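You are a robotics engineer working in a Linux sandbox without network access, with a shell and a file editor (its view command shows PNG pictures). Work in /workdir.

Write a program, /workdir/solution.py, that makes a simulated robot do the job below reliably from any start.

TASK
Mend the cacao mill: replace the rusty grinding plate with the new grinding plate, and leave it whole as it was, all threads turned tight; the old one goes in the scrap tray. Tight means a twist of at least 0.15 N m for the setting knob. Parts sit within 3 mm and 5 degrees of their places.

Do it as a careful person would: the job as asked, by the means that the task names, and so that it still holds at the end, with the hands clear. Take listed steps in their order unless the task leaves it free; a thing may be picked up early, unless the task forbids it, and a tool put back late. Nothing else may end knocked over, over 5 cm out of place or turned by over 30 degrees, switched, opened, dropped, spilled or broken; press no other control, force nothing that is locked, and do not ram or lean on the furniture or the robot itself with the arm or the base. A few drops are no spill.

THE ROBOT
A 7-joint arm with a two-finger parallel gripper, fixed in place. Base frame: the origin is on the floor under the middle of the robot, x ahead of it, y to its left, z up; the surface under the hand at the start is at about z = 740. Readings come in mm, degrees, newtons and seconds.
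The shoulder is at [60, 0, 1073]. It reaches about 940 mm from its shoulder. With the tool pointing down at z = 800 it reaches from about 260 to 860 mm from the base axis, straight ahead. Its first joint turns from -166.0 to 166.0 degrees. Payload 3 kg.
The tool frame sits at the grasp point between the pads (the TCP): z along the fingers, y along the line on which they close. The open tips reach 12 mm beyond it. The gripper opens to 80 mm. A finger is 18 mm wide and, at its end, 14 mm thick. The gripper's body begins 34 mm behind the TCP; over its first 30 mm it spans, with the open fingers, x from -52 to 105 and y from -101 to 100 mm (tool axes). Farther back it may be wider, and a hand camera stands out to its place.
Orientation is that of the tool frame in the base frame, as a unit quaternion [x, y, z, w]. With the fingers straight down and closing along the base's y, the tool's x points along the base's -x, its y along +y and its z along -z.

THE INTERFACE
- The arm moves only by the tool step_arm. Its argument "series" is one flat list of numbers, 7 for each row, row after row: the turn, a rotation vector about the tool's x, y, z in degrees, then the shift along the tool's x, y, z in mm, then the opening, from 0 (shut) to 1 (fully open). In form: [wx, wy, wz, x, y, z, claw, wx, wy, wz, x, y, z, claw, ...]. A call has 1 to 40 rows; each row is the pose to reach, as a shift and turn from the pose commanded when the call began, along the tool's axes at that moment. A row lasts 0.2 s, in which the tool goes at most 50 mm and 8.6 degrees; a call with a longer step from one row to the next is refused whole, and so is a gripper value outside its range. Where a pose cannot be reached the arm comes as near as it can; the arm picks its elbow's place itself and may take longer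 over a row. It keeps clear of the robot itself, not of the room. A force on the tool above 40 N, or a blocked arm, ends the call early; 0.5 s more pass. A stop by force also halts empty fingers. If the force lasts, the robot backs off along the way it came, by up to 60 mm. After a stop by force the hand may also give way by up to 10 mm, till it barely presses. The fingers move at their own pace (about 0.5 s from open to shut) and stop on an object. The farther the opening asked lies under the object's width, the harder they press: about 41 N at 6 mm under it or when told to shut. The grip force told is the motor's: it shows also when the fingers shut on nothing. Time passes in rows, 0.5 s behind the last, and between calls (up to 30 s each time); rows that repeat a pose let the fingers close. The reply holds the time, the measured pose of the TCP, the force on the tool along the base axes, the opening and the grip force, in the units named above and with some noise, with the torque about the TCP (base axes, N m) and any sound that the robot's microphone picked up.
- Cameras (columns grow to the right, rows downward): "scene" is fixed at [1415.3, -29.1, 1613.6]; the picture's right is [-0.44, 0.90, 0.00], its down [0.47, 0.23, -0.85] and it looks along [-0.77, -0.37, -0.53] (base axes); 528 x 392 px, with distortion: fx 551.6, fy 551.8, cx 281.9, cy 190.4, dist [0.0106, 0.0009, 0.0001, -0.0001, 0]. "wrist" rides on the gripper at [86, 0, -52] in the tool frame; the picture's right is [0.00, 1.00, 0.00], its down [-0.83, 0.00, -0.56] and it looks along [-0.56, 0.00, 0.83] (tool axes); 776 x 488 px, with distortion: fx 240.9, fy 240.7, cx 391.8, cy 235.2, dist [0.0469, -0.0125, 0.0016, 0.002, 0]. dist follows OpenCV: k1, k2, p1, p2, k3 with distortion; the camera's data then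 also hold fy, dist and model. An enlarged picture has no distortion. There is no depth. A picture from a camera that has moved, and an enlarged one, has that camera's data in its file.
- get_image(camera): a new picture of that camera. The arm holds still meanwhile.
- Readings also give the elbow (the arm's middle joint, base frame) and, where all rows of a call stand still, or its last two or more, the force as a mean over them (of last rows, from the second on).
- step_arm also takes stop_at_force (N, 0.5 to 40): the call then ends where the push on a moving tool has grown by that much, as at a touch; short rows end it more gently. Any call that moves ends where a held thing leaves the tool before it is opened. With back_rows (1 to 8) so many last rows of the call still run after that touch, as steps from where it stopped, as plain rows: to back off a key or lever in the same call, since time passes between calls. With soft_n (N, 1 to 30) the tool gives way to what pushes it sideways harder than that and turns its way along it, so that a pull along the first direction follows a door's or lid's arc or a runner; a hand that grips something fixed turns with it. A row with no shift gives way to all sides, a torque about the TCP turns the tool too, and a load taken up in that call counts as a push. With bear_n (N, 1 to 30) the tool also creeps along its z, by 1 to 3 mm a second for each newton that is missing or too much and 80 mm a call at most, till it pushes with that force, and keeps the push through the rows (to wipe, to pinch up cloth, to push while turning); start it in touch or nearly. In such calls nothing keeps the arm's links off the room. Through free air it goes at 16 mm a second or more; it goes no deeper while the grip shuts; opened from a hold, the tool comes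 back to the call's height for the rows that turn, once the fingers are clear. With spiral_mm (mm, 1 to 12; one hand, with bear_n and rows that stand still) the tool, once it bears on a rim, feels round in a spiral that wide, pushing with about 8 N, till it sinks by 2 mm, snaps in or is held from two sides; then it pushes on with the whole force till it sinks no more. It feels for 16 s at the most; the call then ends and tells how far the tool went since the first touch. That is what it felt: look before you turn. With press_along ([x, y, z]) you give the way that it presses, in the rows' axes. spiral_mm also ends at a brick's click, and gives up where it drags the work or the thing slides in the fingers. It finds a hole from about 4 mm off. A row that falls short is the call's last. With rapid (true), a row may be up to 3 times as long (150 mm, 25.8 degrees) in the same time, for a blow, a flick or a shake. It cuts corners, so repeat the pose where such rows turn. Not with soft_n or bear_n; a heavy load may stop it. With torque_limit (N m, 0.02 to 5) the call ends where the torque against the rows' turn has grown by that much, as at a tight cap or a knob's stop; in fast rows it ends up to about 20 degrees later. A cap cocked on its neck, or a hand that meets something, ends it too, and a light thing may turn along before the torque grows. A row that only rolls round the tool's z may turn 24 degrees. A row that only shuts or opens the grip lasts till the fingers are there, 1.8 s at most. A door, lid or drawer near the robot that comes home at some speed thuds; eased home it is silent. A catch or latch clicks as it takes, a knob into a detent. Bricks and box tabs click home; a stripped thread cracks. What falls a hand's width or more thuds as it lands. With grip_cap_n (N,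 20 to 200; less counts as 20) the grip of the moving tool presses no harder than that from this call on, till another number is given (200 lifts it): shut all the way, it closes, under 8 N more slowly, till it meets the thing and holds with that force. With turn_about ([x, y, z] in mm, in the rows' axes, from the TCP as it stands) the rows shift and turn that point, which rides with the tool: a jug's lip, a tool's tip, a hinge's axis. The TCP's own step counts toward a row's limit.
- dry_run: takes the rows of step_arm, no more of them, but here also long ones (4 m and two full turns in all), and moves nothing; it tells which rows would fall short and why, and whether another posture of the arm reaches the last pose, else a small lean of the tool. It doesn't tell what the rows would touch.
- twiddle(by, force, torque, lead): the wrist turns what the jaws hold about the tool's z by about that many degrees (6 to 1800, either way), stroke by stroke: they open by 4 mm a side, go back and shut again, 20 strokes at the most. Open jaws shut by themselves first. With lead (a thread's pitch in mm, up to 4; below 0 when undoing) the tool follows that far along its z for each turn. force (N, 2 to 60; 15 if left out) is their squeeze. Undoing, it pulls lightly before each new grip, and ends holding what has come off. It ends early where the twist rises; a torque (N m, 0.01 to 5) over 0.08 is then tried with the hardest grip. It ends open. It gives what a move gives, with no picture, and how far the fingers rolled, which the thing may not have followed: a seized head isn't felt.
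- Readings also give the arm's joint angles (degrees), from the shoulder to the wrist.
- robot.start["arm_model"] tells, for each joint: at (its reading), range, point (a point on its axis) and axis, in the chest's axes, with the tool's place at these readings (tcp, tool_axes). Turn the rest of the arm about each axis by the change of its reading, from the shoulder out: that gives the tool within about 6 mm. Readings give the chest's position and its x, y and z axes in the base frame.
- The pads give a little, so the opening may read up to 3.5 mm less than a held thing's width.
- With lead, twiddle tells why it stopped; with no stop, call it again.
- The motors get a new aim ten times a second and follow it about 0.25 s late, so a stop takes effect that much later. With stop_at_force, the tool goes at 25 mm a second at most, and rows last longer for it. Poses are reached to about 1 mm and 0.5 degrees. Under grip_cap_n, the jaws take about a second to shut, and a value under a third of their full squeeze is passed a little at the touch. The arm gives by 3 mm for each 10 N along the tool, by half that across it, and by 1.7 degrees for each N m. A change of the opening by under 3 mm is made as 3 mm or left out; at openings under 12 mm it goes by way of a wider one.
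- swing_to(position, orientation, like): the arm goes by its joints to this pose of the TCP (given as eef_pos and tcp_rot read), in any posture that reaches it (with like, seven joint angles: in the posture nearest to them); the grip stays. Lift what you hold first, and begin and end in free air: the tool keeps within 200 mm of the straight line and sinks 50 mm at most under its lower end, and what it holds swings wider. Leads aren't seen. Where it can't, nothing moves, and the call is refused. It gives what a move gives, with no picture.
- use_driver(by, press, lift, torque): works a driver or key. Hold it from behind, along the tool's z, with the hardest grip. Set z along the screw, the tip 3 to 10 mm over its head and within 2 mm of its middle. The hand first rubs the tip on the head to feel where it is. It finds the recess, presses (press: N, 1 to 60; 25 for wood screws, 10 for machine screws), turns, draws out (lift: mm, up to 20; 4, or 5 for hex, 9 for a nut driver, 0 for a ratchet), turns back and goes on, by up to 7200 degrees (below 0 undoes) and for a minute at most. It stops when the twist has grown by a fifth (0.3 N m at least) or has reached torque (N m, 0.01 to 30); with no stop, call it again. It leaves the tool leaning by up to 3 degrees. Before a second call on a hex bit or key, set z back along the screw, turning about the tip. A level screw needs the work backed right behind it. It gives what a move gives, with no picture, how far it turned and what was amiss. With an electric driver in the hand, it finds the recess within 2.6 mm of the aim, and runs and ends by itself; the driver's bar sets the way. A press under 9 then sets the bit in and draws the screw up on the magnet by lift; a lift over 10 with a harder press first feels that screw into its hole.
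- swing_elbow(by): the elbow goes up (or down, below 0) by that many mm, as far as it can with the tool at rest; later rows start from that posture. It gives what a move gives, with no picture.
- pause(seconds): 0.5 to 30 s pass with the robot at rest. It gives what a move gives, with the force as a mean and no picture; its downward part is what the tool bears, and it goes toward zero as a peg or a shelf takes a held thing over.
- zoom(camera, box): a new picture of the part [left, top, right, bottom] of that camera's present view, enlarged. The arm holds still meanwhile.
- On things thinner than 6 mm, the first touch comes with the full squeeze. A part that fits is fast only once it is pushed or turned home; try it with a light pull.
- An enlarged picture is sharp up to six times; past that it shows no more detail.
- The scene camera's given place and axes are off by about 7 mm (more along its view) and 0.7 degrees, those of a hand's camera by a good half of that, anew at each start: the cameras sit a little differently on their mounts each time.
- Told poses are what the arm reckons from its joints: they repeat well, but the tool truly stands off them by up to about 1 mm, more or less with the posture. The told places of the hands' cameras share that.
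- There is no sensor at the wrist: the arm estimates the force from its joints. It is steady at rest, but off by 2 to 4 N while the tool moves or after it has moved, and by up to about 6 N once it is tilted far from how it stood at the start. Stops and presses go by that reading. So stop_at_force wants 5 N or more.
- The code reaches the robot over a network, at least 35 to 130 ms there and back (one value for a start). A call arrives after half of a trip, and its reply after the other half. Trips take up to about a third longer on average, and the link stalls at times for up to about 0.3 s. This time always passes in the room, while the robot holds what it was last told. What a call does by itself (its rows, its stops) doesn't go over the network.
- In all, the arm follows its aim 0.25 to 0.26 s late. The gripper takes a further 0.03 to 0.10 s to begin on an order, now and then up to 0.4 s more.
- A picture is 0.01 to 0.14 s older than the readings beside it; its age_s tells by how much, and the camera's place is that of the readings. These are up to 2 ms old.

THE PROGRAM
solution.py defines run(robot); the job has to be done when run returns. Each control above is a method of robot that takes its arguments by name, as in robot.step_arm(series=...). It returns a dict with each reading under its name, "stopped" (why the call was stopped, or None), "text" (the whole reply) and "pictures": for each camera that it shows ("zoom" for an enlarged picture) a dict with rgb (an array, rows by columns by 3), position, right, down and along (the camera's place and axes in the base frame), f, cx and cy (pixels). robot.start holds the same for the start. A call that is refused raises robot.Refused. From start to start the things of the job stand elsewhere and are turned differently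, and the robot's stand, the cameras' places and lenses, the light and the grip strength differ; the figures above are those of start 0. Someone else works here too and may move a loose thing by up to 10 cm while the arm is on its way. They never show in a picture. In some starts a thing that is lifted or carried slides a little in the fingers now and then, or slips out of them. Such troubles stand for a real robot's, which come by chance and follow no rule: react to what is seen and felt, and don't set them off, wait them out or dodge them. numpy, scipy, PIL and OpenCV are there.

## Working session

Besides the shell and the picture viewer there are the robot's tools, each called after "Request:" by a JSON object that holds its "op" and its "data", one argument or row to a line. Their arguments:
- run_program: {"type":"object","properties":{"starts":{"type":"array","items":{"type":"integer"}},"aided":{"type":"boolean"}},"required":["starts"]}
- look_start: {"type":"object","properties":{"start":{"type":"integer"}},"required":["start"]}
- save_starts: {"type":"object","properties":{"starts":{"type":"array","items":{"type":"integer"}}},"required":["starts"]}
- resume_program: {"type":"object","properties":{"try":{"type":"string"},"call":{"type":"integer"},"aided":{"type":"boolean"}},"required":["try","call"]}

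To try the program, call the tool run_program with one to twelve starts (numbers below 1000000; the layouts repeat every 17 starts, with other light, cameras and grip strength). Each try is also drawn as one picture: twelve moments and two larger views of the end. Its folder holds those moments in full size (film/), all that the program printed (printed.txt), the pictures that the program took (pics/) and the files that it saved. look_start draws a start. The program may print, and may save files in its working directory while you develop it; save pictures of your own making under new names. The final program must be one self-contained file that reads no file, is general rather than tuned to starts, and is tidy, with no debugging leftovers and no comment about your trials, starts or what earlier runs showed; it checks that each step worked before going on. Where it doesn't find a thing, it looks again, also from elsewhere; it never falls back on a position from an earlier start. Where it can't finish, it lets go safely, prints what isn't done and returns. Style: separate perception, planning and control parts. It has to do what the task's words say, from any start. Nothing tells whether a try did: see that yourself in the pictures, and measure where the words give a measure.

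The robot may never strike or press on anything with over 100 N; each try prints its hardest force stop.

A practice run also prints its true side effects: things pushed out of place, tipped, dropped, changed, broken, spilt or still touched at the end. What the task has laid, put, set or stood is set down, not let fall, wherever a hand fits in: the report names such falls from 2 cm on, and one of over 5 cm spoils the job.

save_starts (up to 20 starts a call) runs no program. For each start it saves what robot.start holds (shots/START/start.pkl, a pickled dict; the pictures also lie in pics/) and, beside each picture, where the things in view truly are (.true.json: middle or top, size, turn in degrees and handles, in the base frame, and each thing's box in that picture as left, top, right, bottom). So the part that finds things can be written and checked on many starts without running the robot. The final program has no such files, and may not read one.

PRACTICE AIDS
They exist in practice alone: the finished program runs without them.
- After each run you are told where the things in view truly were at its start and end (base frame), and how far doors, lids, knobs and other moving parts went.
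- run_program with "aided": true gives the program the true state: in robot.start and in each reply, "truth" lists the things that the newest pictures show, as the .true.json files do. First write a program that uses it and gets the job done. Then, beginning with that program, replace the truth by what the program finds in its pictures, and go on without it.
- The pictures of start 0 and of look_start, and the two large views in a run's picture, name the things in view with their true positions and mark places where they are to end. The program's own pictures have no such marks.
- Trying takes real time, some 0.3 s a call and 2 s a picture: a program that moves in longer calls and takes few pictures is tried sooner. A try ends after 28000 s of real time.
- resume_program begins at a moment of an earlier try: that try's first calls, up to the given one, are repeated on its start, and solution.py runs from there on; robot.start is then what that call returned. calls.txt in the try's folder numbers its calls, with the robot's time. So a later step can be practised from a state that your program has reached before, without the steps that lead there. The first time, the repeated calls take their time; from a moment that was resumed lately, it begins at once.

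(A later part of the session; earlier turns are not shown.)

Request:
{"op": "run_program", "data": {
  "starts": [722,723,724,725,726,727,728,729,730,731,732,736]
}}

```text
start 722: the program ran to its end; ended at 829 s after 361 calls; force stops 0; side effects: none; picture: runs/106_start722/film.png
truly, at the start (base frame, mm): grinding plate middle [370.0, 575.0, 760.0], turned 169.0 degrees; mill runner middle [150.0, 652.0, 851.0], turned -45.0 degrees; copper hopper middle [150.0, 652.0, 850.0], turned -45.0 degrees; mill crank middle [178.0, 624.0, 898.0], turned -45.0 degrees; setting knob middle [150.0, 652.0, 905.0], turned -45.0 degrees; rusty grinding plate middle [150.0, 652.0, 806.0], turned -45.0 degrees; scrap top [320.0, 426.0, 756.0], turned -45.0 degrees; scrap tray middle [320.0, 426.0, 762.0], turned -45.0 degrees; cacao mill stand middle [150.0, 652.0, 830.0], turned -45.0 degrees; cacao mill work board middle [122.0, 624.0, 746.0], turned -45.0 degrees
truly, at the end (base frame, mm): grinding plate middle [151.0, 652.0, 806.0], turned -135.0 degrees; mill runner middle [150.0, 651.0, 851.0], turned -43.0 degrees; copper hopper middle [151.0, 651.0, 850.0], turned -43.0 degrees; mill crank middle [178.0, 624.0, 899.0], turned -46.0 degrees; setting knob middle [150.0, 652.0, 904.0], turned 113.0 degrees; rusty grinding plate middle [309.0, 436.0, 764.0], turned -37.0 degrees; scrap top [320.0, 426.0, 756.0], turned -45.0 degrees; cacao mill stand middle [150.0, 652.0, 830.0], turned -45.0 degrees; cacao mill work board middle [122.0, 624.0, 746.0], turned -45.0 degrees; scrap tray middle [320.0, 426.0, 762.0], turned -45.0 degrees
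Done: find the mill, the tray and the new plate
Done: unscrew the setting knob
Done: take off the crank
Done: take off the runner and hopper
Done: put the rusty plate in the scrap tray
Done: fit the new plate
Done: fit the runner and hopper
Done: fit the crank
Done: screw the setting knob tight
Done: see that the rusty plate is still in the tray

start 723: the program ran to its end; ended at 838 s after 381 calls; force stops 0; side effects: none; picture: runs/106_start723/film.png
truly, at the start (base frame, mm): grinding plate middle [687.0, -93.0, 760.0], turned 46.0 degrees; mill runner middle [793.0, 133.0, 851.0], turned -135.0 degrees; copper hopper middle [793.0, 133.0, 850.0], turned -135.0 degrees; mill crank middle [765.0, 105.0, 898.0], turned -135.0 degrees; setting knob middle [793.0, 133.0, 905.0], turned -135.0 degrees; rusty grinding plate middle [793.0, 133.0, 806.0], turned -135.0 degrees; scrap top [567.0, -37.0, 756.0], turned -135.0 degrees; folded teal t-shirt middle [350.0, -234.0, 771.0], turned -134.0 degrees; scrap tray middle [567.0, -37.0, 762.0], turned -135.0 degrees; folded white t-shirt middle [351.0, -230.0, 750.0], turned -136.0 degrees
truly, at the end (base frame, mm): grinding plate middle [793.0, 132.0, 806.0], turned 45.0 degrees; mill runner middle [793.0, 132.0, 851.0], turned -134.0 degrees; copper hopper middle [792.0, 131.0, 850.0], turned -134.0 degrees; mill crank middle [765.0, 105.0, 899.0], turned -136.0 degrees; setting knob middle [793.0, 133.0, 904.0], turned 167.0 degrees; rusty grinding plate middle [578.0, -25.0, 764.0], turned 170.0 degrees; scrap top [567.0, -37.0, 756.0], turned -135.0 degrees; cacao mill stand middle [793.0, 133.0, 830.0], turned -135.0 degrees; cacao mill work board middle [765.0, 161.0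, 746.0], turned -135.0 degrees; leaflet middle [998.0, -9.0, 873.0], turned -137.0 degrees
Done: find the mill, the tray and the new plate
Done: unscrew the setting knob
Done: take off the crank
Done: take off the runner and hopper
Done: put the rusty plate in the scrap tray
Done: fit the new plate
Done: fit the runner and hopper
Done: fit the crank
Done: screw the setting knob tight
Done: see that the rusty plate is still in the tray

start 724: the program ran to its end; ended at 857 s after 386 calls; force stops 0; side effects: none; picture: runs/106_start724/film.png
truly, at the start (base frame, mm): grinding plate middle [650.0, 174.0, 760.0], turned 161.0 degrees; mill runner middle [717.0, 305.0, 851.0], turned -90.0 degrees; copper hopper middle [717.0, 305.0, 850.0], turned -90.0 degrees; mill crank middle [717.0, 265.0, 898.0], turned -90.0 degrees; setting knob middle [717.0, 305.0, 905.0], turned -90.0 degrees; rusty grinding plate middle [717.0, 305.0, 806.0], turned -90.0 degrees; scrap top [764.0, 140.0, 756.0], turned 86.0 degrees
truly, at the end (base frame, mm): grinding plate middle [718.0, 304.0, 806.0], turned 180.0 degrees; mill runner middle [718.0, 304.0, 851.0], turned -88.0 degrees; copper hopper middle [717.0, 304.0, 850.0], turned -88.0 degrees; mill crank middle [717.0, 265.0, 899.0], turned -91.0 degrees; setting knob middle [717.0, 305.0, 904.0], turned 82.0 degrees; rusty grinding plate middle [764.0, 124.0, 764.0], turned 70.0 degrees; scrap top [764.0, 140.0, 756.0], turned 86.0 degrees; cacao mill stand middle [717.0, 305.0, 830.0], turned -90.0 degrees; cacao mill work board middle [677.0, 305.0, 746.0], turned -90.0 degrees; scrap tray middle [764.0, 140.0, 762.0], turned 86.0 degrees
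Done: find the mill, the tray and the new plate
Done: unscrew the setting knob
Done: take off the crank
Done: take off the runner and hopper
Done: put the rusty plate in the scrap tray
Done: fit the new plate
Done: fit the runner and hopper
Setback: the crank slipped out of the fingers
Done: fit the crank
Done: screw the setting knob tight
Done: see that the rusty plate is still in the tray

start 725: the program ran to its end; ended at 987 s after 445 calls; force stops 0; side effects: none; picture: runs/106_start725/film.png
truly, at the start (base frame, mm): grinding plate middle [469.0, -568.0, 760.0], turned -136.0 degrees; mill runner middle [705.0, -467.0, 851.0], turned 180.0 degrees; copper hopper middle [705.0, -467.0, 850.0], turned 180.0 degrees; mill crank middle [665.0, -467.0, 898.0], turned -180.0 degrees; setting knob middle [705.0, -467.0, 905.0], turned -180.0 degrees; rusty grinding plate middle [705.0, -467.0, 806.0], turned 180.0 degrees; scrap top [425.0, -427.0, 756.0], turned -180.0 degrees; folded teal t-shirt middle [132.0, -413.0, 771.0], turned -179.0 degrees; folded white t-shirt middle [135.0, -411.0, 750.0], turned 179.0 degrees
truly, at the end (base frame, mm): grinding plate middle [703.0, -467.0, 806.0], turned -91.0 degrees; mill runner middle [704.0, -467.0, 851.0], turned -177.0 degrees; copper hopper middle [705.0, -467.0, 850.0], turned -177.0 degrees; mill crank middle [665.0, -468.0, 899.0], turned -179.0 degrees; setting knob middle [704.0, -467.0, 904.0], turned 62.0 degrees; rusty grinding plate middle [441.0, -425.0, 764.0], turned 110.0 degrees; scrap top [425.0, -427.0, 756.0], turned 180.0 degrees; cacao mill stand middle [704.0, -467.0, 830.0], turned 179.0 degrees; cacao mill work board middle [705.0, -427.0, 746.0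], turned 180.0 degrees; scrap tray middle [425.0, -427.0, 762.0], turned 180.0 degrees
Done: find the mill, the tray and the new plate
Done: unscrew the setting knob
Done: take off the crank
Done: take off the runner and hopper
Done: put the rusty plate in the scrap tray
Done: fit the new plate
Done: fit the runner and hopper
Setback: the crank slipped out of the fingers
Setback: the crank slipped out of the fingers
Done: fit the crank
Done: screw the setting knob tight
Done: see that the rusty plate is still in the tray

start 726: the program ran to its end; ended at 849 s after 384 calls; force stops 0; side effects: none; picture: runs/106_start726/film.png
truly, at the start (base frame, mm): grinding plate middle [136.0, 629.0, 760.0], turned 111.0 degrees; mill runner middle [8.0, 723.0, 851.0], turned -45.0 degrees; copper hopper middle [8.0, 723.0, 850.0], turned -45.0 degrees; mill crank middle [37.0, 694.0, 898.0], turned -45.0 degrees; setting knob middle [8.0, 723.0, 905.0], turned -45.0 degrees; rusty grinding plate middle [8.0, 723.0, 806.0], turned -45.0 degrees; scrap top [178.0, 496.0, 756.0], turned -45.0 degrees
truly, at the end (base frame, mm): grinding plate middle [9.0, 723.0, 806.0], turned 135.0 degrees; mill runner middle [8.0, 723.0, 851.0], turned -43.0 degrees; copper hopper middle [8.0, 722.0, 850.0], turned -44.0 degrees; mill crank middle [35.0, 695.0, 899.0], turned -46.0 degrees; setting knob middle [8.0, 723.0, 904.0], turned -117.0 degrees; rusty grinding plate middle [189.0, 509.0, 764.0], turned -20.0 degrees; scrap top [178.0, 497.0, 756.0], turned -45.0 degrees; cacao mill stand middle [8.0, 723.0, 830.0], turned -45.0 degrees; cacao mill work board middle [-20.0, 694.0, 746.0], turned -45.0 degrees
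Done: find the mill, the tray and the new plate
Done: unscrew the setting knob
Done: take off the crank
Done: take off the runner and hopper
Done: put the rusty plate in the scrap tray
Done: fit the new plate
Done: fit the runner and hopper
Done: fit the crank
Done: screw the setting knob tight
Done: see that the rusty plate is still in the tray

start 727: the program ran to its end; ended at 831 s after 364 calls; force stops 0; side effects: none; picture: runs/106_start727/film.png
truly, at the start (base frame, mm): grinding plate middle [438.0, -428.0, 760.0], turned -122.0 degrees; mill runner middle [605.0, -467.0, 851.0], turned -180.0 degrees; copper hopper middle [605.0, -467.0, 850.0], turned 180.0 degrees; mill crank middle [565.0, -467.0, 898.0], turned 180.0 degrees; setting knob middle [605.0, -467.0, 905.0], turned -180.0 degrees; rusty grinding plate middle [605.0, -467.0, 806.0], turned 180.0 degrees; scrap top [415.0, -580.0, 756.0], turned -151.0 degrees
truly, at the end (base frame, mm): grinding plate middle [605.0, -467.0, 806.0], turned -90.0 degrees; mill runner middle [605.0, -467.0, 851.0], turned -178.0 degrees; copper hopper middle [605.0, -467.0, 850.0], turned -178.0 degrees; mill crank middle [566.0, -467.0, 899.0], turned 180.0 degrees; setting knob middle [605.0, -467.0, 904.0], turned 118.0 degrees; rusty grinding plate middle [430.0, -573.0, 764.0], turned -170.0 degrees; scrap top [415.0, -580.0, 756.0], turned -151.0 degrees; cacao mill stand middle [605.0, -467.0, 830.0], turned 180.0 degrees; cacao mill work board middle [605.0, -427.0, 746.0], turned -180.0 degrees; scrap tray middle [415.0, -580.0, 762.0], turned -151.0 degrees
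Done: find the mill, the tray and the new plate
Done: unscrew the setting knob
Done: take off the crank
Done: take off the runner and hopper
Done: put the rusty plate in the scrap tray
Done: fit the new plate
Done: fit the runner and hopper
Done: fit the crank
Done: screw the setting knob tight
Done: see that the rusty plate is still in the tray

start 728: the program ran to its end; ended at 1284 s after 701 calls; force stops 0; side effects: none; picture: runs/106_start728/film.png
truly, at the start (base frame, mm): grinding plate middle [766.0, -83.0, 757.0], turned 50.0 degrees; mill runner middle [758.0, 98.0, 851.0], turned -135.0 degrees; copper hopper middle [758.0, 98.0, 850.0], turned -135.0 degrees; mill crank middle [730.0, 69.0, 898.0], turned -135.0 degrees; setting knob middle [758.0, 98.0, 905.0], turned -135.0 degrees; rusty grinding plate middle [758.0, 98.0, 806.0], turned -135.0 degrees; scrap top [532.0, -72.0, 756.0], turned -135.0 degrees; scrap tray middle [532.0, -72.0, 762.0], turned -135.0 degrees; folded teal t-shirt middle [315.0, -269.0, 771.0], turned -134.0 degrees
truly, at the end (base frame, mm): mill crank middle [680.0, -26.0, 775.0], turned 120.0 degrees; rusty grinding plate middle [543.0, -59.0, 764.0], turned 179.0 degrees; scrap top [532.0, -72.0, 756.0], turned -135.0 degrees; cacao mill stand middle [757.0, 98.0, 830.0], turned -135.0 degrees; scrap tray middle [532.0, -72.0, 762.0], turned -135.0 degrees; cacao mill work board middle [730.0, 126.0, 746.0], turned -135.0 degrees; leaflet middle [884.0, -184.0, 873.0], turned -131.0 degrees; yellow t-shirt middle [501.0, -432.0, 768.0], its own corners (two of the hem, then the upper outer ends) [[470.0, -375.0, 742.0], [428.0, -457.0, 742.0], [431.0, -497.0, 741.0], [528.0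, -343.0, 741.0]], the middle of its top edge [557.0, -517.0, 742.0], 20% lying open
Done: find the mill, the tray and the new plate
Done: unscrew the setting knob
Done: take off the crank
Done: take off the runner and hopper
Done: put the rusty plate in the scrap tray
Done: fit the new plate
Done: fit the runner and hopper
Setback: the mill's stand is not to be found
Setback: the mill's stand is not to be found
Setback: the mill's stand is not to be found
Setback: the mill's stand is not to be found
Setback: the mill's stand is not to be found
Setback: the mill's stand is not to be found
Setback: the mill's stand is not to be found
Setback: the mill's stand is not to be found
Stopped: too many setbacks
Not done: fit the crank; screw the setting knob tight; see that the rusty plate is still in the tray

start 729: the program ran to its end; ended at 939 s after 448 calls; force stops 0; side effects: none; picture: runs/106_start729/film.png
truly, at the start (base frame, mm): grinding plate middle [570.0, -486.0, 760.0], turned 84.0 degrees; mill runner middle [705.0, -467.0, 851.0], turned -180.0 degrees; copper hopper middle [705.0, -467.0, 850.0], turned -180.0 degrees; mill crank middle [665.0, -467.0, 898.0], turned -180.0 degrees; setting knob middle [705.0, -467.0, 905.0], turned -180.0 degrees; rusty grinding plate middle [705.0, -467.0, 806.0], turned -180.0 degrees; scrap top [425.0, -427.0, 756.0], turned -180.0 degrees
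truly, at the end (base frame, mm): grinding plate middle [705.0, -467.0, 806.0], turned 90.0 degrees; mill runner middle [706.0, -467.0, 851.0], turned -179.0 degrees; copper hopper middle [706.0, -467.0, 850.0], turned -179.0 degrees; mill crank middle [667.0, -467.0, 899.0], turned 179.0 degrees; setting knob middle [705.0, -467.0, 904.0], turned -122.0 degrees; rusty grinding plate middle [442.0, -428.0, 764.0], turned 130.0 degrees; scrap top [425.0, -427.0, 756.0], turned -180.0 degrees; cacao mill stand middle [705.0, -467.0, 830.0], turned -180.0 degrees; cacao mill work board middle [705.0, -427.0, 746.0], turned -180.0 degrees; leaflet middle [652.0, -743.0, 873.0], turned 175.0 degrees; scrap tray middle [425.0, -427.0, 762.0], turned -180.0 degrees
Done: find the mill, the tray and the new plate
Done: unscrew the setting knob
Done: take off the crank
Done: take off the runner and hopper
Done: put the rusty plate in the scrap tray
Done: fit the new plate
Done: fit the runner and hopper
Setback: the crank needs a new grip
Done: fit the crank
Setback: the setting knob slipped out of the fingers
Done: screw the setting knob tight
Done: see that the rusty plate is still in the tray

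start 730: the program ran to its end; ended at 858 s after 379 calls; force stops 0; side effects: none; picture: runs/106_start730/film.png
truly, at the start (base frame, mm): grinding plate middle [783.0, -74.0, 760.0], turned -179.0 degrees; mill runner middle [829.0, 98.0, 851.0], turned -135.0 degrees; copper hopper middle [829.0, 98.0, 850.0], turned -135.0 degrees; mill crank middle [800.0, 69.0, 898.0], turned -135.0 degrees; setting knob middle [829.0, 98.0, 905.0], turned -135.0 degrees; rusty grinding plate middle [829.0, 98.0, 806.0], turned -135.0 degrees; scrap top [602.0, -72.0, 756.0], turned -135.0 degrees
truly, at the end (base frame, mm): grinding plate middle [829.0, 98.0, 806.0], turned -135.0 degrees; mill runner middle [829.0, 98.0, 851.0], turned -133.0 degrees; copper hopper middle [829.0, 98.0, 850.0], turned -133.0 degrees; mill crank middle [802.0, 70.0, 899.0], turned -135.0 degrees; setting knob middle [829.0, 98.0, 904.0], turned -174.0 degrees; rusty grinding plate middle [614.0, -60.0, 764.0], turned 170.0 degrees; scrap top [603.0, -72.0, 756.0], turned -135.0 degrees; cacao mill stand middle [829.0, 98.0, 830.0], turned -135.0 degrees; cacao mill work board middle [800.0, 126.0, 746.0], turned -135.0 degrees; leaflet middle [977.0, -164.0, 873.0], turned -123.0 degrees; scrap tray middle [603.0, -72.0, 762.0], turned -135.0 degrees
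Done: find the mill, the tray and the new plate
Done: unscrew the setting knob
Done: take off the crank
Done: take off the runner and hopper
Done: put the rusty plate in the scrap tray
Done: fit the new plate
Done: fit the runner and hopper
Done: fit the crank
Done: screw the setting knob tight
Done: see that the rusty plate is still in the tray

start 731: the program ran to its end; ended at 943 s after 440 calls; force stops 0; side effects: none; picture: runs/106_start731/film.png
truly, at the start (base frame, mm): grinding plate middle [469.0, -557.0, 760.0], turned -30.0 degrees; mill runner middle [605.0, -467.0, 851.0], turned 180.0 degrees; copper hopper middle [605.0, -467.0, 850.0], turned 180.0 degrees; mill crank middle [565.0, -467.0, 898.0], turned 180.0 degrees; setting knob middle [605.0, -467.0, 905.0], turned -180.0 degrees; rusty grinding plate middle [605.0, -467.0, 806.0], turned 180.0 degrees; scrap top [325.0, -427.0, 756.0], turned -180.0 degrees
truly, at the end (base frame, mm): grinding plate middle [604.0, -468.0, 806.0], turned 0.0 degrees; mill runner middle [605.0, -467.0, 851.0], turned -179.0 degrees; copper hopper middle [606.0, -467.0, 850.0], turned -171.0 degrees; mill crank middle [566.0, -467.0, 899.0], turned 180.0 degrees; setting knob middle [605.0, -467.0, 904.0], turned 88.0 degrees; rusty grinding plate middle [325.0, -427.0, 764.0], turned 130.0 degrees; scrap top [325.0, -427.0, 756.0], turned 180.0 degrees; cacao mill stand middle [605.0, -467.0, 830.0], turned -180.0 degrees; cacao mill work board middle [605.0, -427.0, 746.0], turned 180.0 degrees; scrap tray middle [325.0, -427.0, 762.0], turned 180.0 degrees
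Done: find the mill, the tray and the new plate
Done: unscrew the setting knob
Done: take off the crank
Done: take off the runner and hopper
Done: put the rusty plate in the scrap tray
Done: fit the new plate
Setback: the runner slipped out of the fingers
Done: fit the runner and hopper
Done: fit the crank
Done: screw the setting knob tight
Done: see that the rusty plate is still in the tray

start 732: the program ran to its end; ended at 919 s after 418 calls; force stops 0; side effects: none; picture: runs/106_start732/film.png
truly, at the start (base frame, mm): grinding plate middle [638.0, 185.0, 755.0], turned -44.0 degrees; mill runner middle [783.0, 95.0, 851.0], turned 90.0 degrees; copper hopper middle [783.0, 95.0, 850.0], turned 90.0 degrees; mill crank middle [783.0, 135.0, 898.0], turned 90.0 degrees; setting knob middle [783.0, 95.0, 905.0], turned 90.0 degrees; rusty grinding plate middle [783.0, 95.0, 806.0], turned 90.0 degrees; scrap top [823.0, 375.0, 756.0], turned 90.0 degrees; leaflet middle [469.0, 210.0, 873.0], turned 91.0 degrees; cacao mill stand middle [783.0, 95.0, 830.0], turned 90.0 degrees
truly, at the end (base frame, mm): grinding plate middle [782.0, 95.0, 806.0], turned 0.0 degrees; mill runner middle [783.0, 94.0, 851.0], turned 91.0 degrees; copper hopper middle [783.0, 94.0, 850.0], turned 91.0 degrees; mill crank middle [783.0, 133.0, 899.0], turned 89.0 degrees; setting knob middle [783.0, 95.0, 904.0], turned 67.0 degrees; rusty grinding plate middle [807.0, 375.0, 764.0], turned -160.0 degrees; scrap top [823.0, 375.0, 756.0], turned 90.0 degrees; cacao mill stand middle [783.0, 95.0, 830.0], turned 90.0 degrees; cacao mill work board middle [823.0, 95.0, 746.0], turned 90.0 degrees; leaflet middle [469.0, 210.0, 873.0], turned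 91.0 degrees
Done: find the mill, the tray and the new plate
Done: unscrew the setting knob
Done: take off the crank
Done: take off the runner and hopper
Setback: the rusty plate needs a new grip to reach the tray
Done: put the rusty plate in the scrap tray
Done: fit the new plate
Done: fit the runner and hopper
Done: fit the crank
Done: screw the setting knob tight
Done: see that the rusty plate is still in the tray

start 736: the program ran to its end; ended at 846 s after 374 calls; force stops 0; side effects: none; picture: runs/106_start736/film.png
truly, at the start (base frame, mm): grinding plate middle [650.0, 492.0, 758.0], turned 13.0 degrees; mill runner middle [517.0, 655.0, 851.0], turned -90.0 degrees; copper hopper middle [517.0, 655.0, 850.0], turned -90.0 degrees; mill crank middle [517.0, 615.0, 898.0], turned -90.0 degrees; setting knob middle [517.0, 655.0, 905.0], turned -90.0 degrees; rusty grinding plate middle [517.0, 655.0, 806.0], turned -90.0 degrees; scrap top [477.0, 375.0, 756.0], turned -90.0 degrees
truly, at the end (base frame, mm): grinding plate middle [517.0, 655.0, 806.0], turned -1.0 degrees; mill runner middle [517.0, 655.0, 851.0], turned -89.0 degrees; copper hopper middle [517.0, 654.0, 850.0], turned -89.0 degrees; mill crank middle [516.0, 616.0, 899.0], turned -91.0 degrees; setting knob middle [517.0, 656.0, 904.0], turned 154.0 degrees; rusty grinding plate middle [477.0, 390.0, 764.0], turned -160.0 degrees; scrap top [477.0, 375.0, 756.0], turned -90.0 degrees; cacao mill stand middle [517.0, 656.0, 830.0], turned -91.0 degrees; cacao mill work board middle [477.0, 655.0, 746.0], turned -90.0 degrees; scrap tray middle [477.0, 375.0, 762.0], turned -90.0 degrees
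Done: find the mill, the tray and the new plate
Done: unscrew the setting knob
Done: take off the crank
Done: take off the runner and hopper
Done: put the rusty plate in the scrap tray
Done: fit the new plate
Done: fit the runner and hopper
Done: fit the crank
Done: screw the setting knob tight
Done: see that the rusty plate is still in the tray
```

```bash
cd /workdir; md5sum solution.py
```

```text
198bf8caf1239c3e13ba3f4708894ca8  solution.py
```

View /workdir/runs/106_start728/film.png

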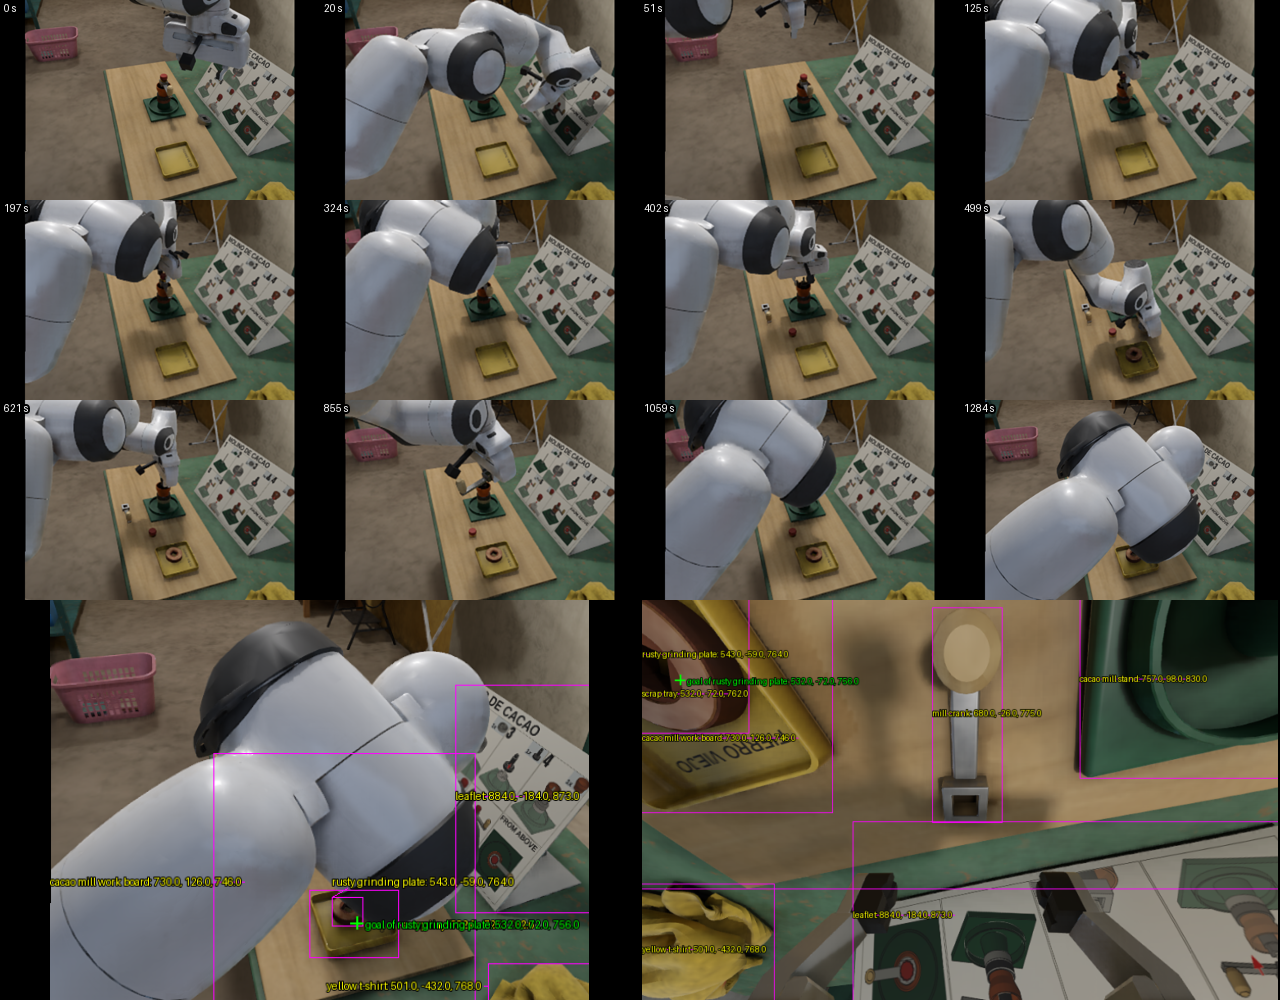

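```bash
cd /workdir; ls runs/106_start728/pics | grep png | wc -l;  ls runs/106_start728/pics | grep png | tr '\n' ' ' | cut -c1-2500; echo; sed -n 1,230p dev/src/50_task.py
```

```text
336
000_scene.png 000_wrist.png 001_scene.png 004_wrist.png 005_zoom.png 009_wrist.png 010_zoom.png 013_wrist.png 014_zoom.png 016_wrist.png 017_zoom.png 020_wrist.png 021_zoom.png 025_wrist.png 026_wrist.png 028_zoom.png 029_wrist.png 031_zoom.png 032_zoom.png 033_wrist.png 034_zoom.png 037_zoom.png 046_zoom.png 052_zoom.png 061_zoom.png 073_zoom.png 085_zoom.png 095_zoom.png 107_zoom.png 119_zoom.png 127_zoom.png 129_wrist.png 130_zoom.png 137_zoom.png 139_zoom.png 147_zoom.png 152_zoom.png 154_wrist.png 155_zoom.png 162_zoom.png 164_zoom.png 172_zoom.png 181_zoom.png 183_wrist.png 184_zoom.png 191_zoom.png 193_zoom.png 201_zoom.png 210_zoom.png 212_zoom.png 213_zoom.png 219_zoom.png 222_zoom.png 230_zoom.png 238_zoom.png 240_wrist.png 241_zoom.png 248_zoom.png 250_zoom.png 254_zoom.png 258_zoom.png 261_zoom.png 262_zoom.png 274_zoom.png 277_zoom.png 278_zoom.png 280_zoom.png 287_zoom.png 295_zoom.png 297_zoom.png 298_zoom.png 312_zoom.png 313_zoom.png 314_zoom.png 316_zoom.png 324_zoom.png 333_zoom.png 335_zoom.png 336_zoom.png 337_wrist.png 338_zoom.png 341_wrist.png 342_zoom.png 346_wrist.png 347_zoom.png 350_wrist.png 351_zoom.png 352_zoom.png 354_zoom.png 355_zoom.png 356_zoom.png 359_wrist.png 360_zoom.png 361_zoom.png 362_zoom.png 363_zoom.png 364_zoom.png 367_wrist.png 368_zoom.png 369_zoom.png 370_zoom.png 371_zoom.png 372_zoom.png 376_wrist.png 377_zoom.png 378_zoom.png 380_zoom.png 381_zoom.png 382_zoom.png 386_zoom.png 387_zoom.png 388_wrist.png 389_zoom.png 392_wrist.png 393_zoom.png 397_wrist.png 398_zoom.png 401_wrist.png 402_zoom.png 404_zoom.png 405_zoom.png 406_zoom.png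 407_zoom.png 410_wrist.png 411_zoom.png 412_zoom.png 413_zoom.png 414_zoom.png 415_zoom.png 418_wrist.png 419_zoom.png 420_zoom.png 421_zoom.png 422_zoom.png 423_zoom.png 427_wrist.png 428_zoom.png 429_zoom.png 430_zoom.png 431_zoom.png 432_zoom.png 437_zoom.png 438_zoom.png 439_wrist.png 440_zoom.png 443_wrist.png 444_zoom.png 448_wrist.png 449_zoom.png 452_wrist.png 453_zoom.png 454_zoom.png 455_zoom.png 456_zoom.png 457_zoom.png 460_wrist.png 461_zoom.png 463_zoom.png 464_zoom.png 465_zoom.png 466_zoom.png 469_wrist.png 470_zoom.png 471_zoom.png 472_zoom.png 473_zoom.png 474_zoom.png 478_wrist.png 479_zoom.png 480_zoom.png 481_zoom.png 482_zoom.png 483_zoom.png 487_zoom.png 488_zoom.png 489_wrist.png 490_zoom.png 494_wrist.png 495_zoom.png 499_wrist.png 500_zoom.png 503_wrist.png 504_zoom.png 505_zoom.png 506_zoom.png 507_zoom.png 508_zoom.png 511_wrist.png 512_zoom.png 5

# =================================================================================================
# The job
# =================================================================================================

class Job:
    """Takes the mill apart and puts it together again, checking each step."""

    TRIES = 8
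    KNOB_TWIST = 0.3        # twice what counts as tight
    KNOB_SQUEEZE = 30.0
    DRAG = 1.6              # how far the tightening knob takes the crank round with it
    CENTRAL = 1.2           # how far the hopper may be off the runner, which has play of its own

    def __init__(self, robot):
        self.robot, self.bench, self.arm = robot, Bench(), Arm(robot)
        self.kinematics = Kinematics(robot.start)
        self.planner = Planner(self.kinematics, self.bench)
        self.eyes = Eyes(robot, self.arm, self.bench)
        self.detour = self.kinematics.way_round_mast()
        self.lost = None    # a part that has to be looked for before anything else
        self.pinches = 3    # the tries that are left for centring the hopper
        self.swings = itertools.cycle((None, 0, 45, -90, 135, -180))
        self.steps = [
            ("find the mill, the tray and the new plate", self.survey),
            ("unscrew the setting knob", lambda: self.take_off(KNOB)),
            ("take off the crank", lambda: self.take_off(CRANK)),
            ("take off the runner and hopper", lambda: self.take_off(RUNNER)),
            ("put the rusty plate in the scrap tray", self.scrap),
            ("fit the new plate", lambda: self.put_on(NEW_PLATE)),
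            ("fit the runner and hopper", self.fit_runner),
            ("fit the crank", lambda: self.put_on(CRANK)),
            ("screw the setting knob tight", self.screw_on),
            ("see that the rusty plate is still in the tray", self.review),
        ]

    def mend(self):
        while self.steps:
            name, step = self.steps[0]
            self.persist(step)
            print("Done:", name)
            del self.steps[0]

    def persist(self, step):
        """Takes a step up again, from what is then seen, after a slip or another setback."""
        for _ in range(self.TRIES):
            try:
                self.recover()
                return step()
            except (Trouble, self.robot.Refused) as trouble:
                print("Setback:", trouble)
                if isinstance(trouble, Slipped):
                    self.lose(trouble.part, trouble.pose)
                elif not self.arm.held:
                    self.lost = self.lost or next(iter(self.bench.fallen), None)
                self.back_off()
        raise Trouble("too many setbacks")

    def lose(self, part, pose):
        """Notes that a part has left the fingers at a pose, and has to be looked for."""
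        self.bench.note(part, self.bench.rests(part, Pose.level(pose.p, pose.yaw))[0])
        self.bench.fallen.add(part)
        self.lost = part

    def recover(self):
        """Looks for the part that has been lost from sight, if there is one."""
        if self.lost:
            self.find(self.lost)
            self.lost = None

    def give_up(self):
        """Sets down what is held, on a free spot or else right below, and takes the hand clear."""
        for action in (self.park, self.let_go):
                if self.arm.held:
                    action()
            self.back_off()

    # --- The steps ---

    def survey(self):
        bench, eyes = self.bench, self.eyes
        eyes.mount = Pose()
        self.free_arm()
        self.sight_mill()
        self.close_in()
        views = self.calibrate()
        self.overlook()
        views.append(eyes.wide())
        self.note_mill(views[-1], bench.where[STAND])
        bench.board = board_edges(views, bench.where[STAND])
        self.note_crank()
        self.find(TRAY)
        self.find(NEW_PLATE)

    def take_off(self, part):
        self.fetch(part)
        self.park()

    def scrap(self):
        """Lays the rusty plate in the tray, which is looked at again from right above it."""
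        arm, bench = self.arm, self.bench
        if bench.lies_in_tray(OLD_PLATE):
            return
        self.fetch(OLD_PLATE)
        for _ in range(4):
            tray = bench.where[TRAY]
            place = self.planner.tray_place(arm.pose, arm.hold)
            if place is None:
                self.park()
                raise Trouble("the rusty plate needs a new grip to reach the tray")
            self.carry(place)
            self.keep_track(TRAY, slack=12)
            if tray.is_near(bench.where[TRAY], 8, 8):
                self.set_down(place.shifted(bench.where[TRAY].p - tray.p), TRAY_OPENING)
                break
        if not bench.lies_in_tray(OLD_PLATE):
            raise Trouble("the rusty plate does not lie in the tray")

    def put_on(self, part):
        bench = self.bench
        if not bench.is_seated(part):
            self.fetch(part, bench.seats(part))
            self.release(part, self.insert(part))
        if not bench.is_seated(part):
            raise Trouble(f"the {part.name} does not sit in its place")

    def fit_runner(self):
        """Puts the runner on, and sees to it that the hopper sits straight and central on it."""
        arm, bench = self.arm, self.bench
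        for attempt in range(self.TRIES):
            if arm.held:
                self.put_on(RUNNER)
            elif RUNNER in bench.fallen or bench.where[RUNNER].tilt > UPRIGHT:
                self.take_off(RUNNER)
            hopper, runner = self.sight_hopper(), bench.where[RUNNER]
            off = apart(hopper.p, runner.p) if hopper.tilt < 4 else np.inf
            if self.pinches and bench.is_seated(RUNNER) and self.CENTRAL < off < 3.5:
                self.centre_hopper()
            elif off < (2.5 if attempt or bench.on_spindle(runner) else 1.5):
                if bench.is_seated(RUNNER):
                    return
                self.put_on(RUNNER)
            elif bench.on_spindle(runner):
                self.take_off(RUNNER)
            else:
                self.straighten(hopper)
        raise Trouble("the hopper sits askew")

    def screw_on(self):
        arm, bench = self.arm, self.bench
        self.fetch(KNOB, bench.seats(KNOB))
        at = self.insert(KNOB)
        arm.jaws(KNOB.opening)
        bench.note(KNOB, at)
        tight = self.turn_knob(1, until="torque asked", torque=self.KNOB_TWIST)
        self.release(KNOB, bench.where[KNOB])
        if not (tight and bench.is_seated(KNOB)):
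            raise Trouble("the setting knob did not screw home")

    def review(self):
        """Sees that the rusty plate has not been moved out of the tray, and ends clear of all."""
        if not self.arm.held:
            self.overlook()
            self.keep_track(TRAY, slack=12)
            self.keep_track(OLD_PLATE)
        self.scrap()
        self.overlook()

    # --- Looking ---

    def sight_mill(self):
        """Finds the mill roughly: with the fixed camera, or else with the hand looking about."""
        level = self.bench.level
        centres = grid(level * UP, 1000, 12)
        for swing in itertools.islice(self.swings, 6):
            if swing:
                ahead = self.kinematics.bearing(self.arm.pose.p) + swing
                ahead = np.clip(ahead, -140, Kinematics.CLEAR_OF_MAST)
                self.travel(Pose.hand(520 * heading(ahead) + (level + 430) * UP, ahead, -20))
            view = self.eyes.scene() if swing is None else self.eyes.wide()
            mill = spot_mill(view, centres)
            if mill:
                return self.note_mill(view, mill)
        raise Trouble("the mill is not in sight")

    def close_in(self):
        """Looks at the mill from side after side, till it and the leaflet are made out."""
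        bench, eyes = self.bench, self.eyes
        used, seen = [], False
        while len(used) < 5 and not (seen and LEAFLET in bench.where):
            used.append(self.overlook(used))
            view = eyes.wide()
            mill = spot_mill(view, grid(bench.where[STAND].p, 200, 6), least=0.25)
            if mill:
                self.note_mill(view, mill)
                eyes.cast = view.cast
                seen = eyes.confirm(STAND, slack=12)
        if not seen:
            raise Trouble("the mill is not where it seemed to be")

    def note_mill(self, view, mill):
        """Notes the mill with all its parts, and the leaflet beside it, as a picture shows them."""
        bench = self.bench
        view.cast = colour_cast(view, mill)
        bench.note(STAND, mill)
        bench.crank_turn = spot_crank_turn(view, mill)
        bench.where.pop(RUNNER, None)
        for part in (OLD_PLATE, RUNNER, CRANK, KNOB):
            bench.note(part, bench.seats(part)[0])
        self.eyes.note(LEAFLET, spot_leaflet(view, mill, bench.where.get(LEAFLET)))

    def note_crank(self):
        """Measures how the crank stands, so that it can be left the same way."""
        bench = self.bench
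        self.find(CRANK)
        bench.crank_turn = bench.where[CRANK].yaw - bench.where[STAND].yaw
        if abs(wrap(bench.crank_turn, 90)) < 3:     # square with the stand, as far as can be seen
            bench.crank_turn -= wrap(bench.crank_turn, 90)
        bench.note(RUNNER, bench.seats(RUNNER)[0])
        bench.crank_turn += self.DRAG

    def overlook(self, used=()):
        """Goes to where the whole board is in sight, and gives that pose."""
        leaflet = self.bench.where.get(LEAFLET)
        [pose] = self.planner.viewpoints(
            self.bench.where[STAND].p, 430, 1, self.arm.pose, used, leans=(-20, -10, 0),
            facing=leaflet.yaw - 90 if leaflet else None)
        self.travel(pose)
        return pose
```

```bash
cd /workdir; sed -n 230,345p dev/src/50_task.py; grep -n "def insert" -A62 dev/src/50_task.py; grep -n "    def confirm" -A48 dev/src/*.py | cut -d- -f3- | cut -c1-130
python - <<'E'
from PIL import Image, ImageDraw
import glob
names=['333_zoom','335_zoom','336_zoom','337_wrist','338_zoom','341_wrist','342_zoom','346_wrist','347_zoom','351_zoom','352_zoom','354_zoom']
S=Image.new('RGB',(1600,960))
for i,n in enumerate(names):
    im=Image.open(f'runs/106_start728/pics/{n}.png').convert('RGB'); im.thumbnail((400,320)); ImageDraw.Draw(im).text((4,4),n,fill='yellow'); S.paste(im,(i%4*400,i//4*320))
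S.save('/tmp/m728.png')
E
sed -n 325,342p runs/106_start728/calls.txt | cut -c1-170
```

```text
        return pose

    def calibrate(self):
        """Finds how the hand's camera truly sits.  Gives the wide views taken on the way."""
        bench, eyes = self.bench, self.eyes
        stand, close, wide = bench.where[STAND], [], []
        for pose in self.planner.viewpoints(stand.p, 270, 4, self.arm.pose):
            self.travel(pose)
            wide.append(eyes.wide())
            close.append(eyes.close(STAND, stand, 10))
        mount, stand, support = fit_mount(close, stand, bench.obstacles(ignore=(STAND,)))
        if support < 0.5:
            raise Trouble("the views of the mill's stand don't agree")
        eyes.mount, bench.level = mount, stand.p[2]
        bench.note(STAND, stand)
        for view in wide:
            view.camera = view.camera @ mount
        return wide

    def keep_track(self, thing, **options):
        if not self.eyes.confirm(thing, **options):
            self.find(thing)

    def check_mill(self):
        """Looks where the mill is.  Where the held crank hides the stand, the hopper tells."""
        if self.eyes.confirm(STAND):
            return
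        hopper = self.arm.held is CRANK and self.eyes.hopper(self.bench.where[RUNNER])
        if not hopper or apart(hopper.p, self.bench.where[STAND].p) > 4:
            self.find(STAND)

    def sight_hopper(self):
        """The hopper's pose, from a close look at it and the runner."""
        arm, bench, used = self.arm, self.bench, []
        for attempt in range(3):
            if attempt or apart(arm.pose.p, bench.where[RUNNER].p) > 30:
                rim = bench.where[RUNNER] @ (0, 0, HOPPER.grip_height)
                used += self.planner.viewpoints(rim, 170, 1, arm.pose, used)
                self.travel(used[-1])
            self.keep_track(RUNNER)
            hopper = self.eyes.hopper(bench.where[RUNNER])
            if hopper:
                return hopper
        raise Trouble("the hopper is not on the runner")

    def find(self, thing):
        """Looks for a thing where it was last, then all over the board: from here and elsewhere."""
        arm, bench = self.arm, self.bench
        everywhere = (bench.where[STAND].p, 560)
        looks = [(*everywhere, None)]       # centre, radius, and the distance to look from
        if thing in bench.where:
            last_place = np.r_[bench.where[thing].p[:2], bench.level]
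            near = (last_place, 230 if thing in bench.fallen else 170)
            looks = [(*near, None), (*near, 260), (*near, 260)]
        used, loaded = [arm.pose], arm.held is not None
        for centre, radius, distance in looks + [(*everywhere, 430)] * 4:
            if distance:
                distance += 50 if loaded else 0
                with contextlib.suppress(NoWay):
                    used += self.planner.viewpoints(centre, distance, 1, arm.pose, used,
                                                    loaded=loaded)
                    self.travel(used[-1])
            if self.eyes.search(thing, centre, radius):
                return
        if thing.blobs:
            bench.fallen.add(thing)
        raise Trouble(f"the {thing.name} is not to be found")

    # --- Moving about ---

    @property
    def hand_yaw(self):
        """The hand's yaw, counted along the last joint's travel."""
        about = self.kinematics.bearing(self.arm.pose.p) - self.arm.joints[6]
        return about + wrap(self.arm.aim.hand_angles[0] - about)

    def free_arm(self):
        """Gets the arm out from behind the mast, and its last joint back from its end of travel."""
        while self.detour:
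            joints = self.detour.pop(0)
            self.arm.swing_to(self.kinematics.tool_at(joints), joints)
        self.unwind(135)

    def unwind(self, most):
        """Rolls the hand back till its last joint is about that far off its middle, at the most."""
        off = self.hand_yaw - self.kinematics.middle_yaw(self.arm.pose.p)
        if abs(off) > most + 10:
            self.arm.roll(math.copysign(most, off) - off)

    def travel(self, goal):
        arm = self.arm
        balls = hand_balls(max(arm.opening, arm.aim_opening))
        if arm.held:
            load = np.array(arm.held.balls, float)
            balls = np.vstack([balls, np.c_[arm.hold @ load[:, :3], load[:, 3]]])
        if not arm.follow(self.planner.route(arm.aim, self.hand_yaw, goal, balls) + [goal]):
            raise Trouble(f"the arm did not get through ({arm.stopped or 'it fell short'})")
        if self.planner.elbow_sags(arm.joints, goal):
            arm.raise_elbow()

    def carry(self, place):
        """Brings the held part over a place."""
        hand = place @ self.arm.hold.inverse()
        self.travel(hand.raised(self.bench.headroom(self.arm.held, place)))

    def back_off(self):
        """Takes the hand straight up, clear of the spindle and of what lies on the board."""
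        arm, bench = self.arm, self.bench
        if not arm.held:
            arm.jaws(max(arm.opening, TRAY_OPENING))
        lowest = (arm.pose @ arm.hold).p[2] if arm.held else arm.pose.p[2] - 15
        near_mill = STAND in bench.where and apart(arm.pose.p, bench.where[STAND].p) < 70
        clear = bench.level + (SPINDLE_TOP + 25 if near_mill else 60)
        try:
            arm.rise(max(clear - lowest, 0), step=8)
            if near_mill and not arm.held and arm.pose.tilt > 177:     # with the fingers down
554:    def insert(self, part):
555-        """Threads the held part onto the spindle, down to its seat.  Gives its pose there."""
556-        arm, bench = self.arm, self.bench
557-        short, leeway = (KNOB_THREAD, 4.5) if part is KNOB else (0, 2)
558-        for twist in (0, 0, 4, -4):
559-            seat = self.aim_at_spindle(part).raised(short).spun(twist)
560-            hand = seat @ arm.hold.inverse()
561-            arm.settle(hand.raised(bench.level + SPINDLE_TOP + 3 - seat.p[2]))
562-            arm.feel(hand.raised(-5), 2.5)
563-            for _ in range(3):
564-                if arm.height_over(hand) > leeway:
565-                    arm.spiral(3)
566-            if arm.height_over(hand) <= leeway:
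567-                return seat
568-            arm.rise(bench.level + SPINDLE_TOP + 25 - (arm.pose @ arm.hold).p[2], step=8)
569-        self.park()
570-        raise Trouble(f"the {part.name} does not go onto its seat")
571-
572-    def aim_at_spindle(self, part):
573-        """Brings the held part over the spindle and looks at both.  Gives the seat to go for."""
574-        arm, bench = self.arm, self.bench
575-        seat, stand = self.planner.seat(part, arm.pose, arm.hold), bench.where[STAND]
576-        for attempt in range(4):
577-            if seat is None:
578-                break
579-            self.carry(seat)
580-            if attempt == 0:
581-                self.check_mill()
582-            if stand.is_near(bench.where[STAND], 1, 1):
583-                bench.note(STAND, stand)    # it has not moved, and was measured better before
584-            if not self.check_hold():
585-                break
586-            seat = self.planner.seat(part, arm.pose, arm.hold)
587-            if seat and arm.pose.is_near(seat @ arm.hold.inverse(), 8, 6):
588-                return seat
589-        self.park()
590-        raise Trouble(f"the {part.name} needs a new grip")
591-
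592-
593-def run(robot):
594-    job = Job(robot)
595-    try:
596-        job.mend()
597-    except Exception as trouble:    # whatever it is, the hand must not stay loaded
598-        print("Stopped:", trouble)
599-        job.give_up()
600-        print("Not done:", "; ".join(name for name, _ in job.steps))
dev/src/20_perception.py:499:    def confirm(self, thing, slack=6, any_turn=False):
        """Measures a thing where it is believed to be.  Tells whether it is there."""
        guess = self.bench.where[thing]
        if thing in self.bench.fallen:
            return self.note(thing, self.measure_fallen(thing, guess))
        return self.note(thing, self.measure(thing, [guess], slack, any_turn))

    def search(self, thing, near, radius):
        """Looks for a thing on the spindle and round `near`.  Tells whether it is found."""
        bench, view = self.bench, self.wide()
        shows_turn, fallen = thing in (STAND, TRAY, CRANK), thing in bench.fallen
        step = max(5, radius / 70, thing.bounds[1, 1] / 8)
        centres = grid(np.r_[near[:2], bench.level], radius, step)
        centres = centres[bench.margins(centres).min(axis=1) > -120]
        others = bench.obstacles(ignore=bench.mill if thing is STAND else (thing,))

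        def likely(marks, yaws=(0,)):
            return [guess for guess, _ in spot(view, marks, centres, yaws, count=12)
                    if not view.hides(guess.p[None] + 15 * UP, others)[0]]

        guesses = likely(thing.marks, range(0, int(thing.symmetry), 10) if shows_turn else (0,))[:4]
        before = bench.where.get(thing, Pose())
        if thing.seat and apart(before.p, bench.where[STAND].p) < 60:
            guesses.insert(0, Pose.level(bench.where[STAND].p, before.yaw))
        elif thing in (STAND, TRAY) and thing in bench.where:
            guesses.insert(0, before)
        for guess in guesses:
            turned = wrap(guess.yaw - before.yaw, thing.symmetry) if shows_turn else 0
            rests = bench.rests(thing, Pose.level(guess.p, before.yaw + turned))
            least = self.VERY_SURE if fallen and not bench.on_spindle(guess) else self.SURE
            pose = self.measure(thing, rests, 12, any_turn=True, least=least)
            if (pose and view.holds(view.project(pose @ thing.middle), 20)
                    and view.share_seen(pose @ dots(*thing.edges), others) > 0.25):
                return self.note(thing, pose)
        return fallen and any(self.note(thing, self.measure_fallen(thing, guess, any_way=True))
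                              for patch in thing.blobs for guess in likely(blob(*patch))[:2])

    def hopper(self, about):
        """The hopper's pose, straight or cocked on the runner's collar; or None."""
        return self.measure(HOPPER, [about] + [about @ cocked for cocked in COCKED], 4)

    def held_part(self):
        """How the held part sits in the fingers now, or None if that can't be made out."""
        part, hold = self.arm.held, self.arm.hold
        view = self.close(part, self.arm.pose @ hold, 8)
        back, others = (self.told @ self.mount).inverse(), self.bench.obstacles()

        def slid(x):
            return Pose().nudged((*x[:3], 0, x[3], 0)) @ hold.spun(x[4])
325 700.7 s zoom
326 701.1 s zoom
327 701.6 s zoom
328 702.1 s zoom
329 702.5 s zoom
330 707.1 s step_arm
331 709.6 s step_arm
332 709.7 s get_image
333 711.5 s zoom
334 712.0 s zoom
335 712.6 s zoom
336 713.1 s zoom
337 713.6 s zoom
338 718.9 s step_arm
339 723.3 s step_arm
340 724.8 s step_arm
341 724.9 s get_image
342 726.5 s zoom
```

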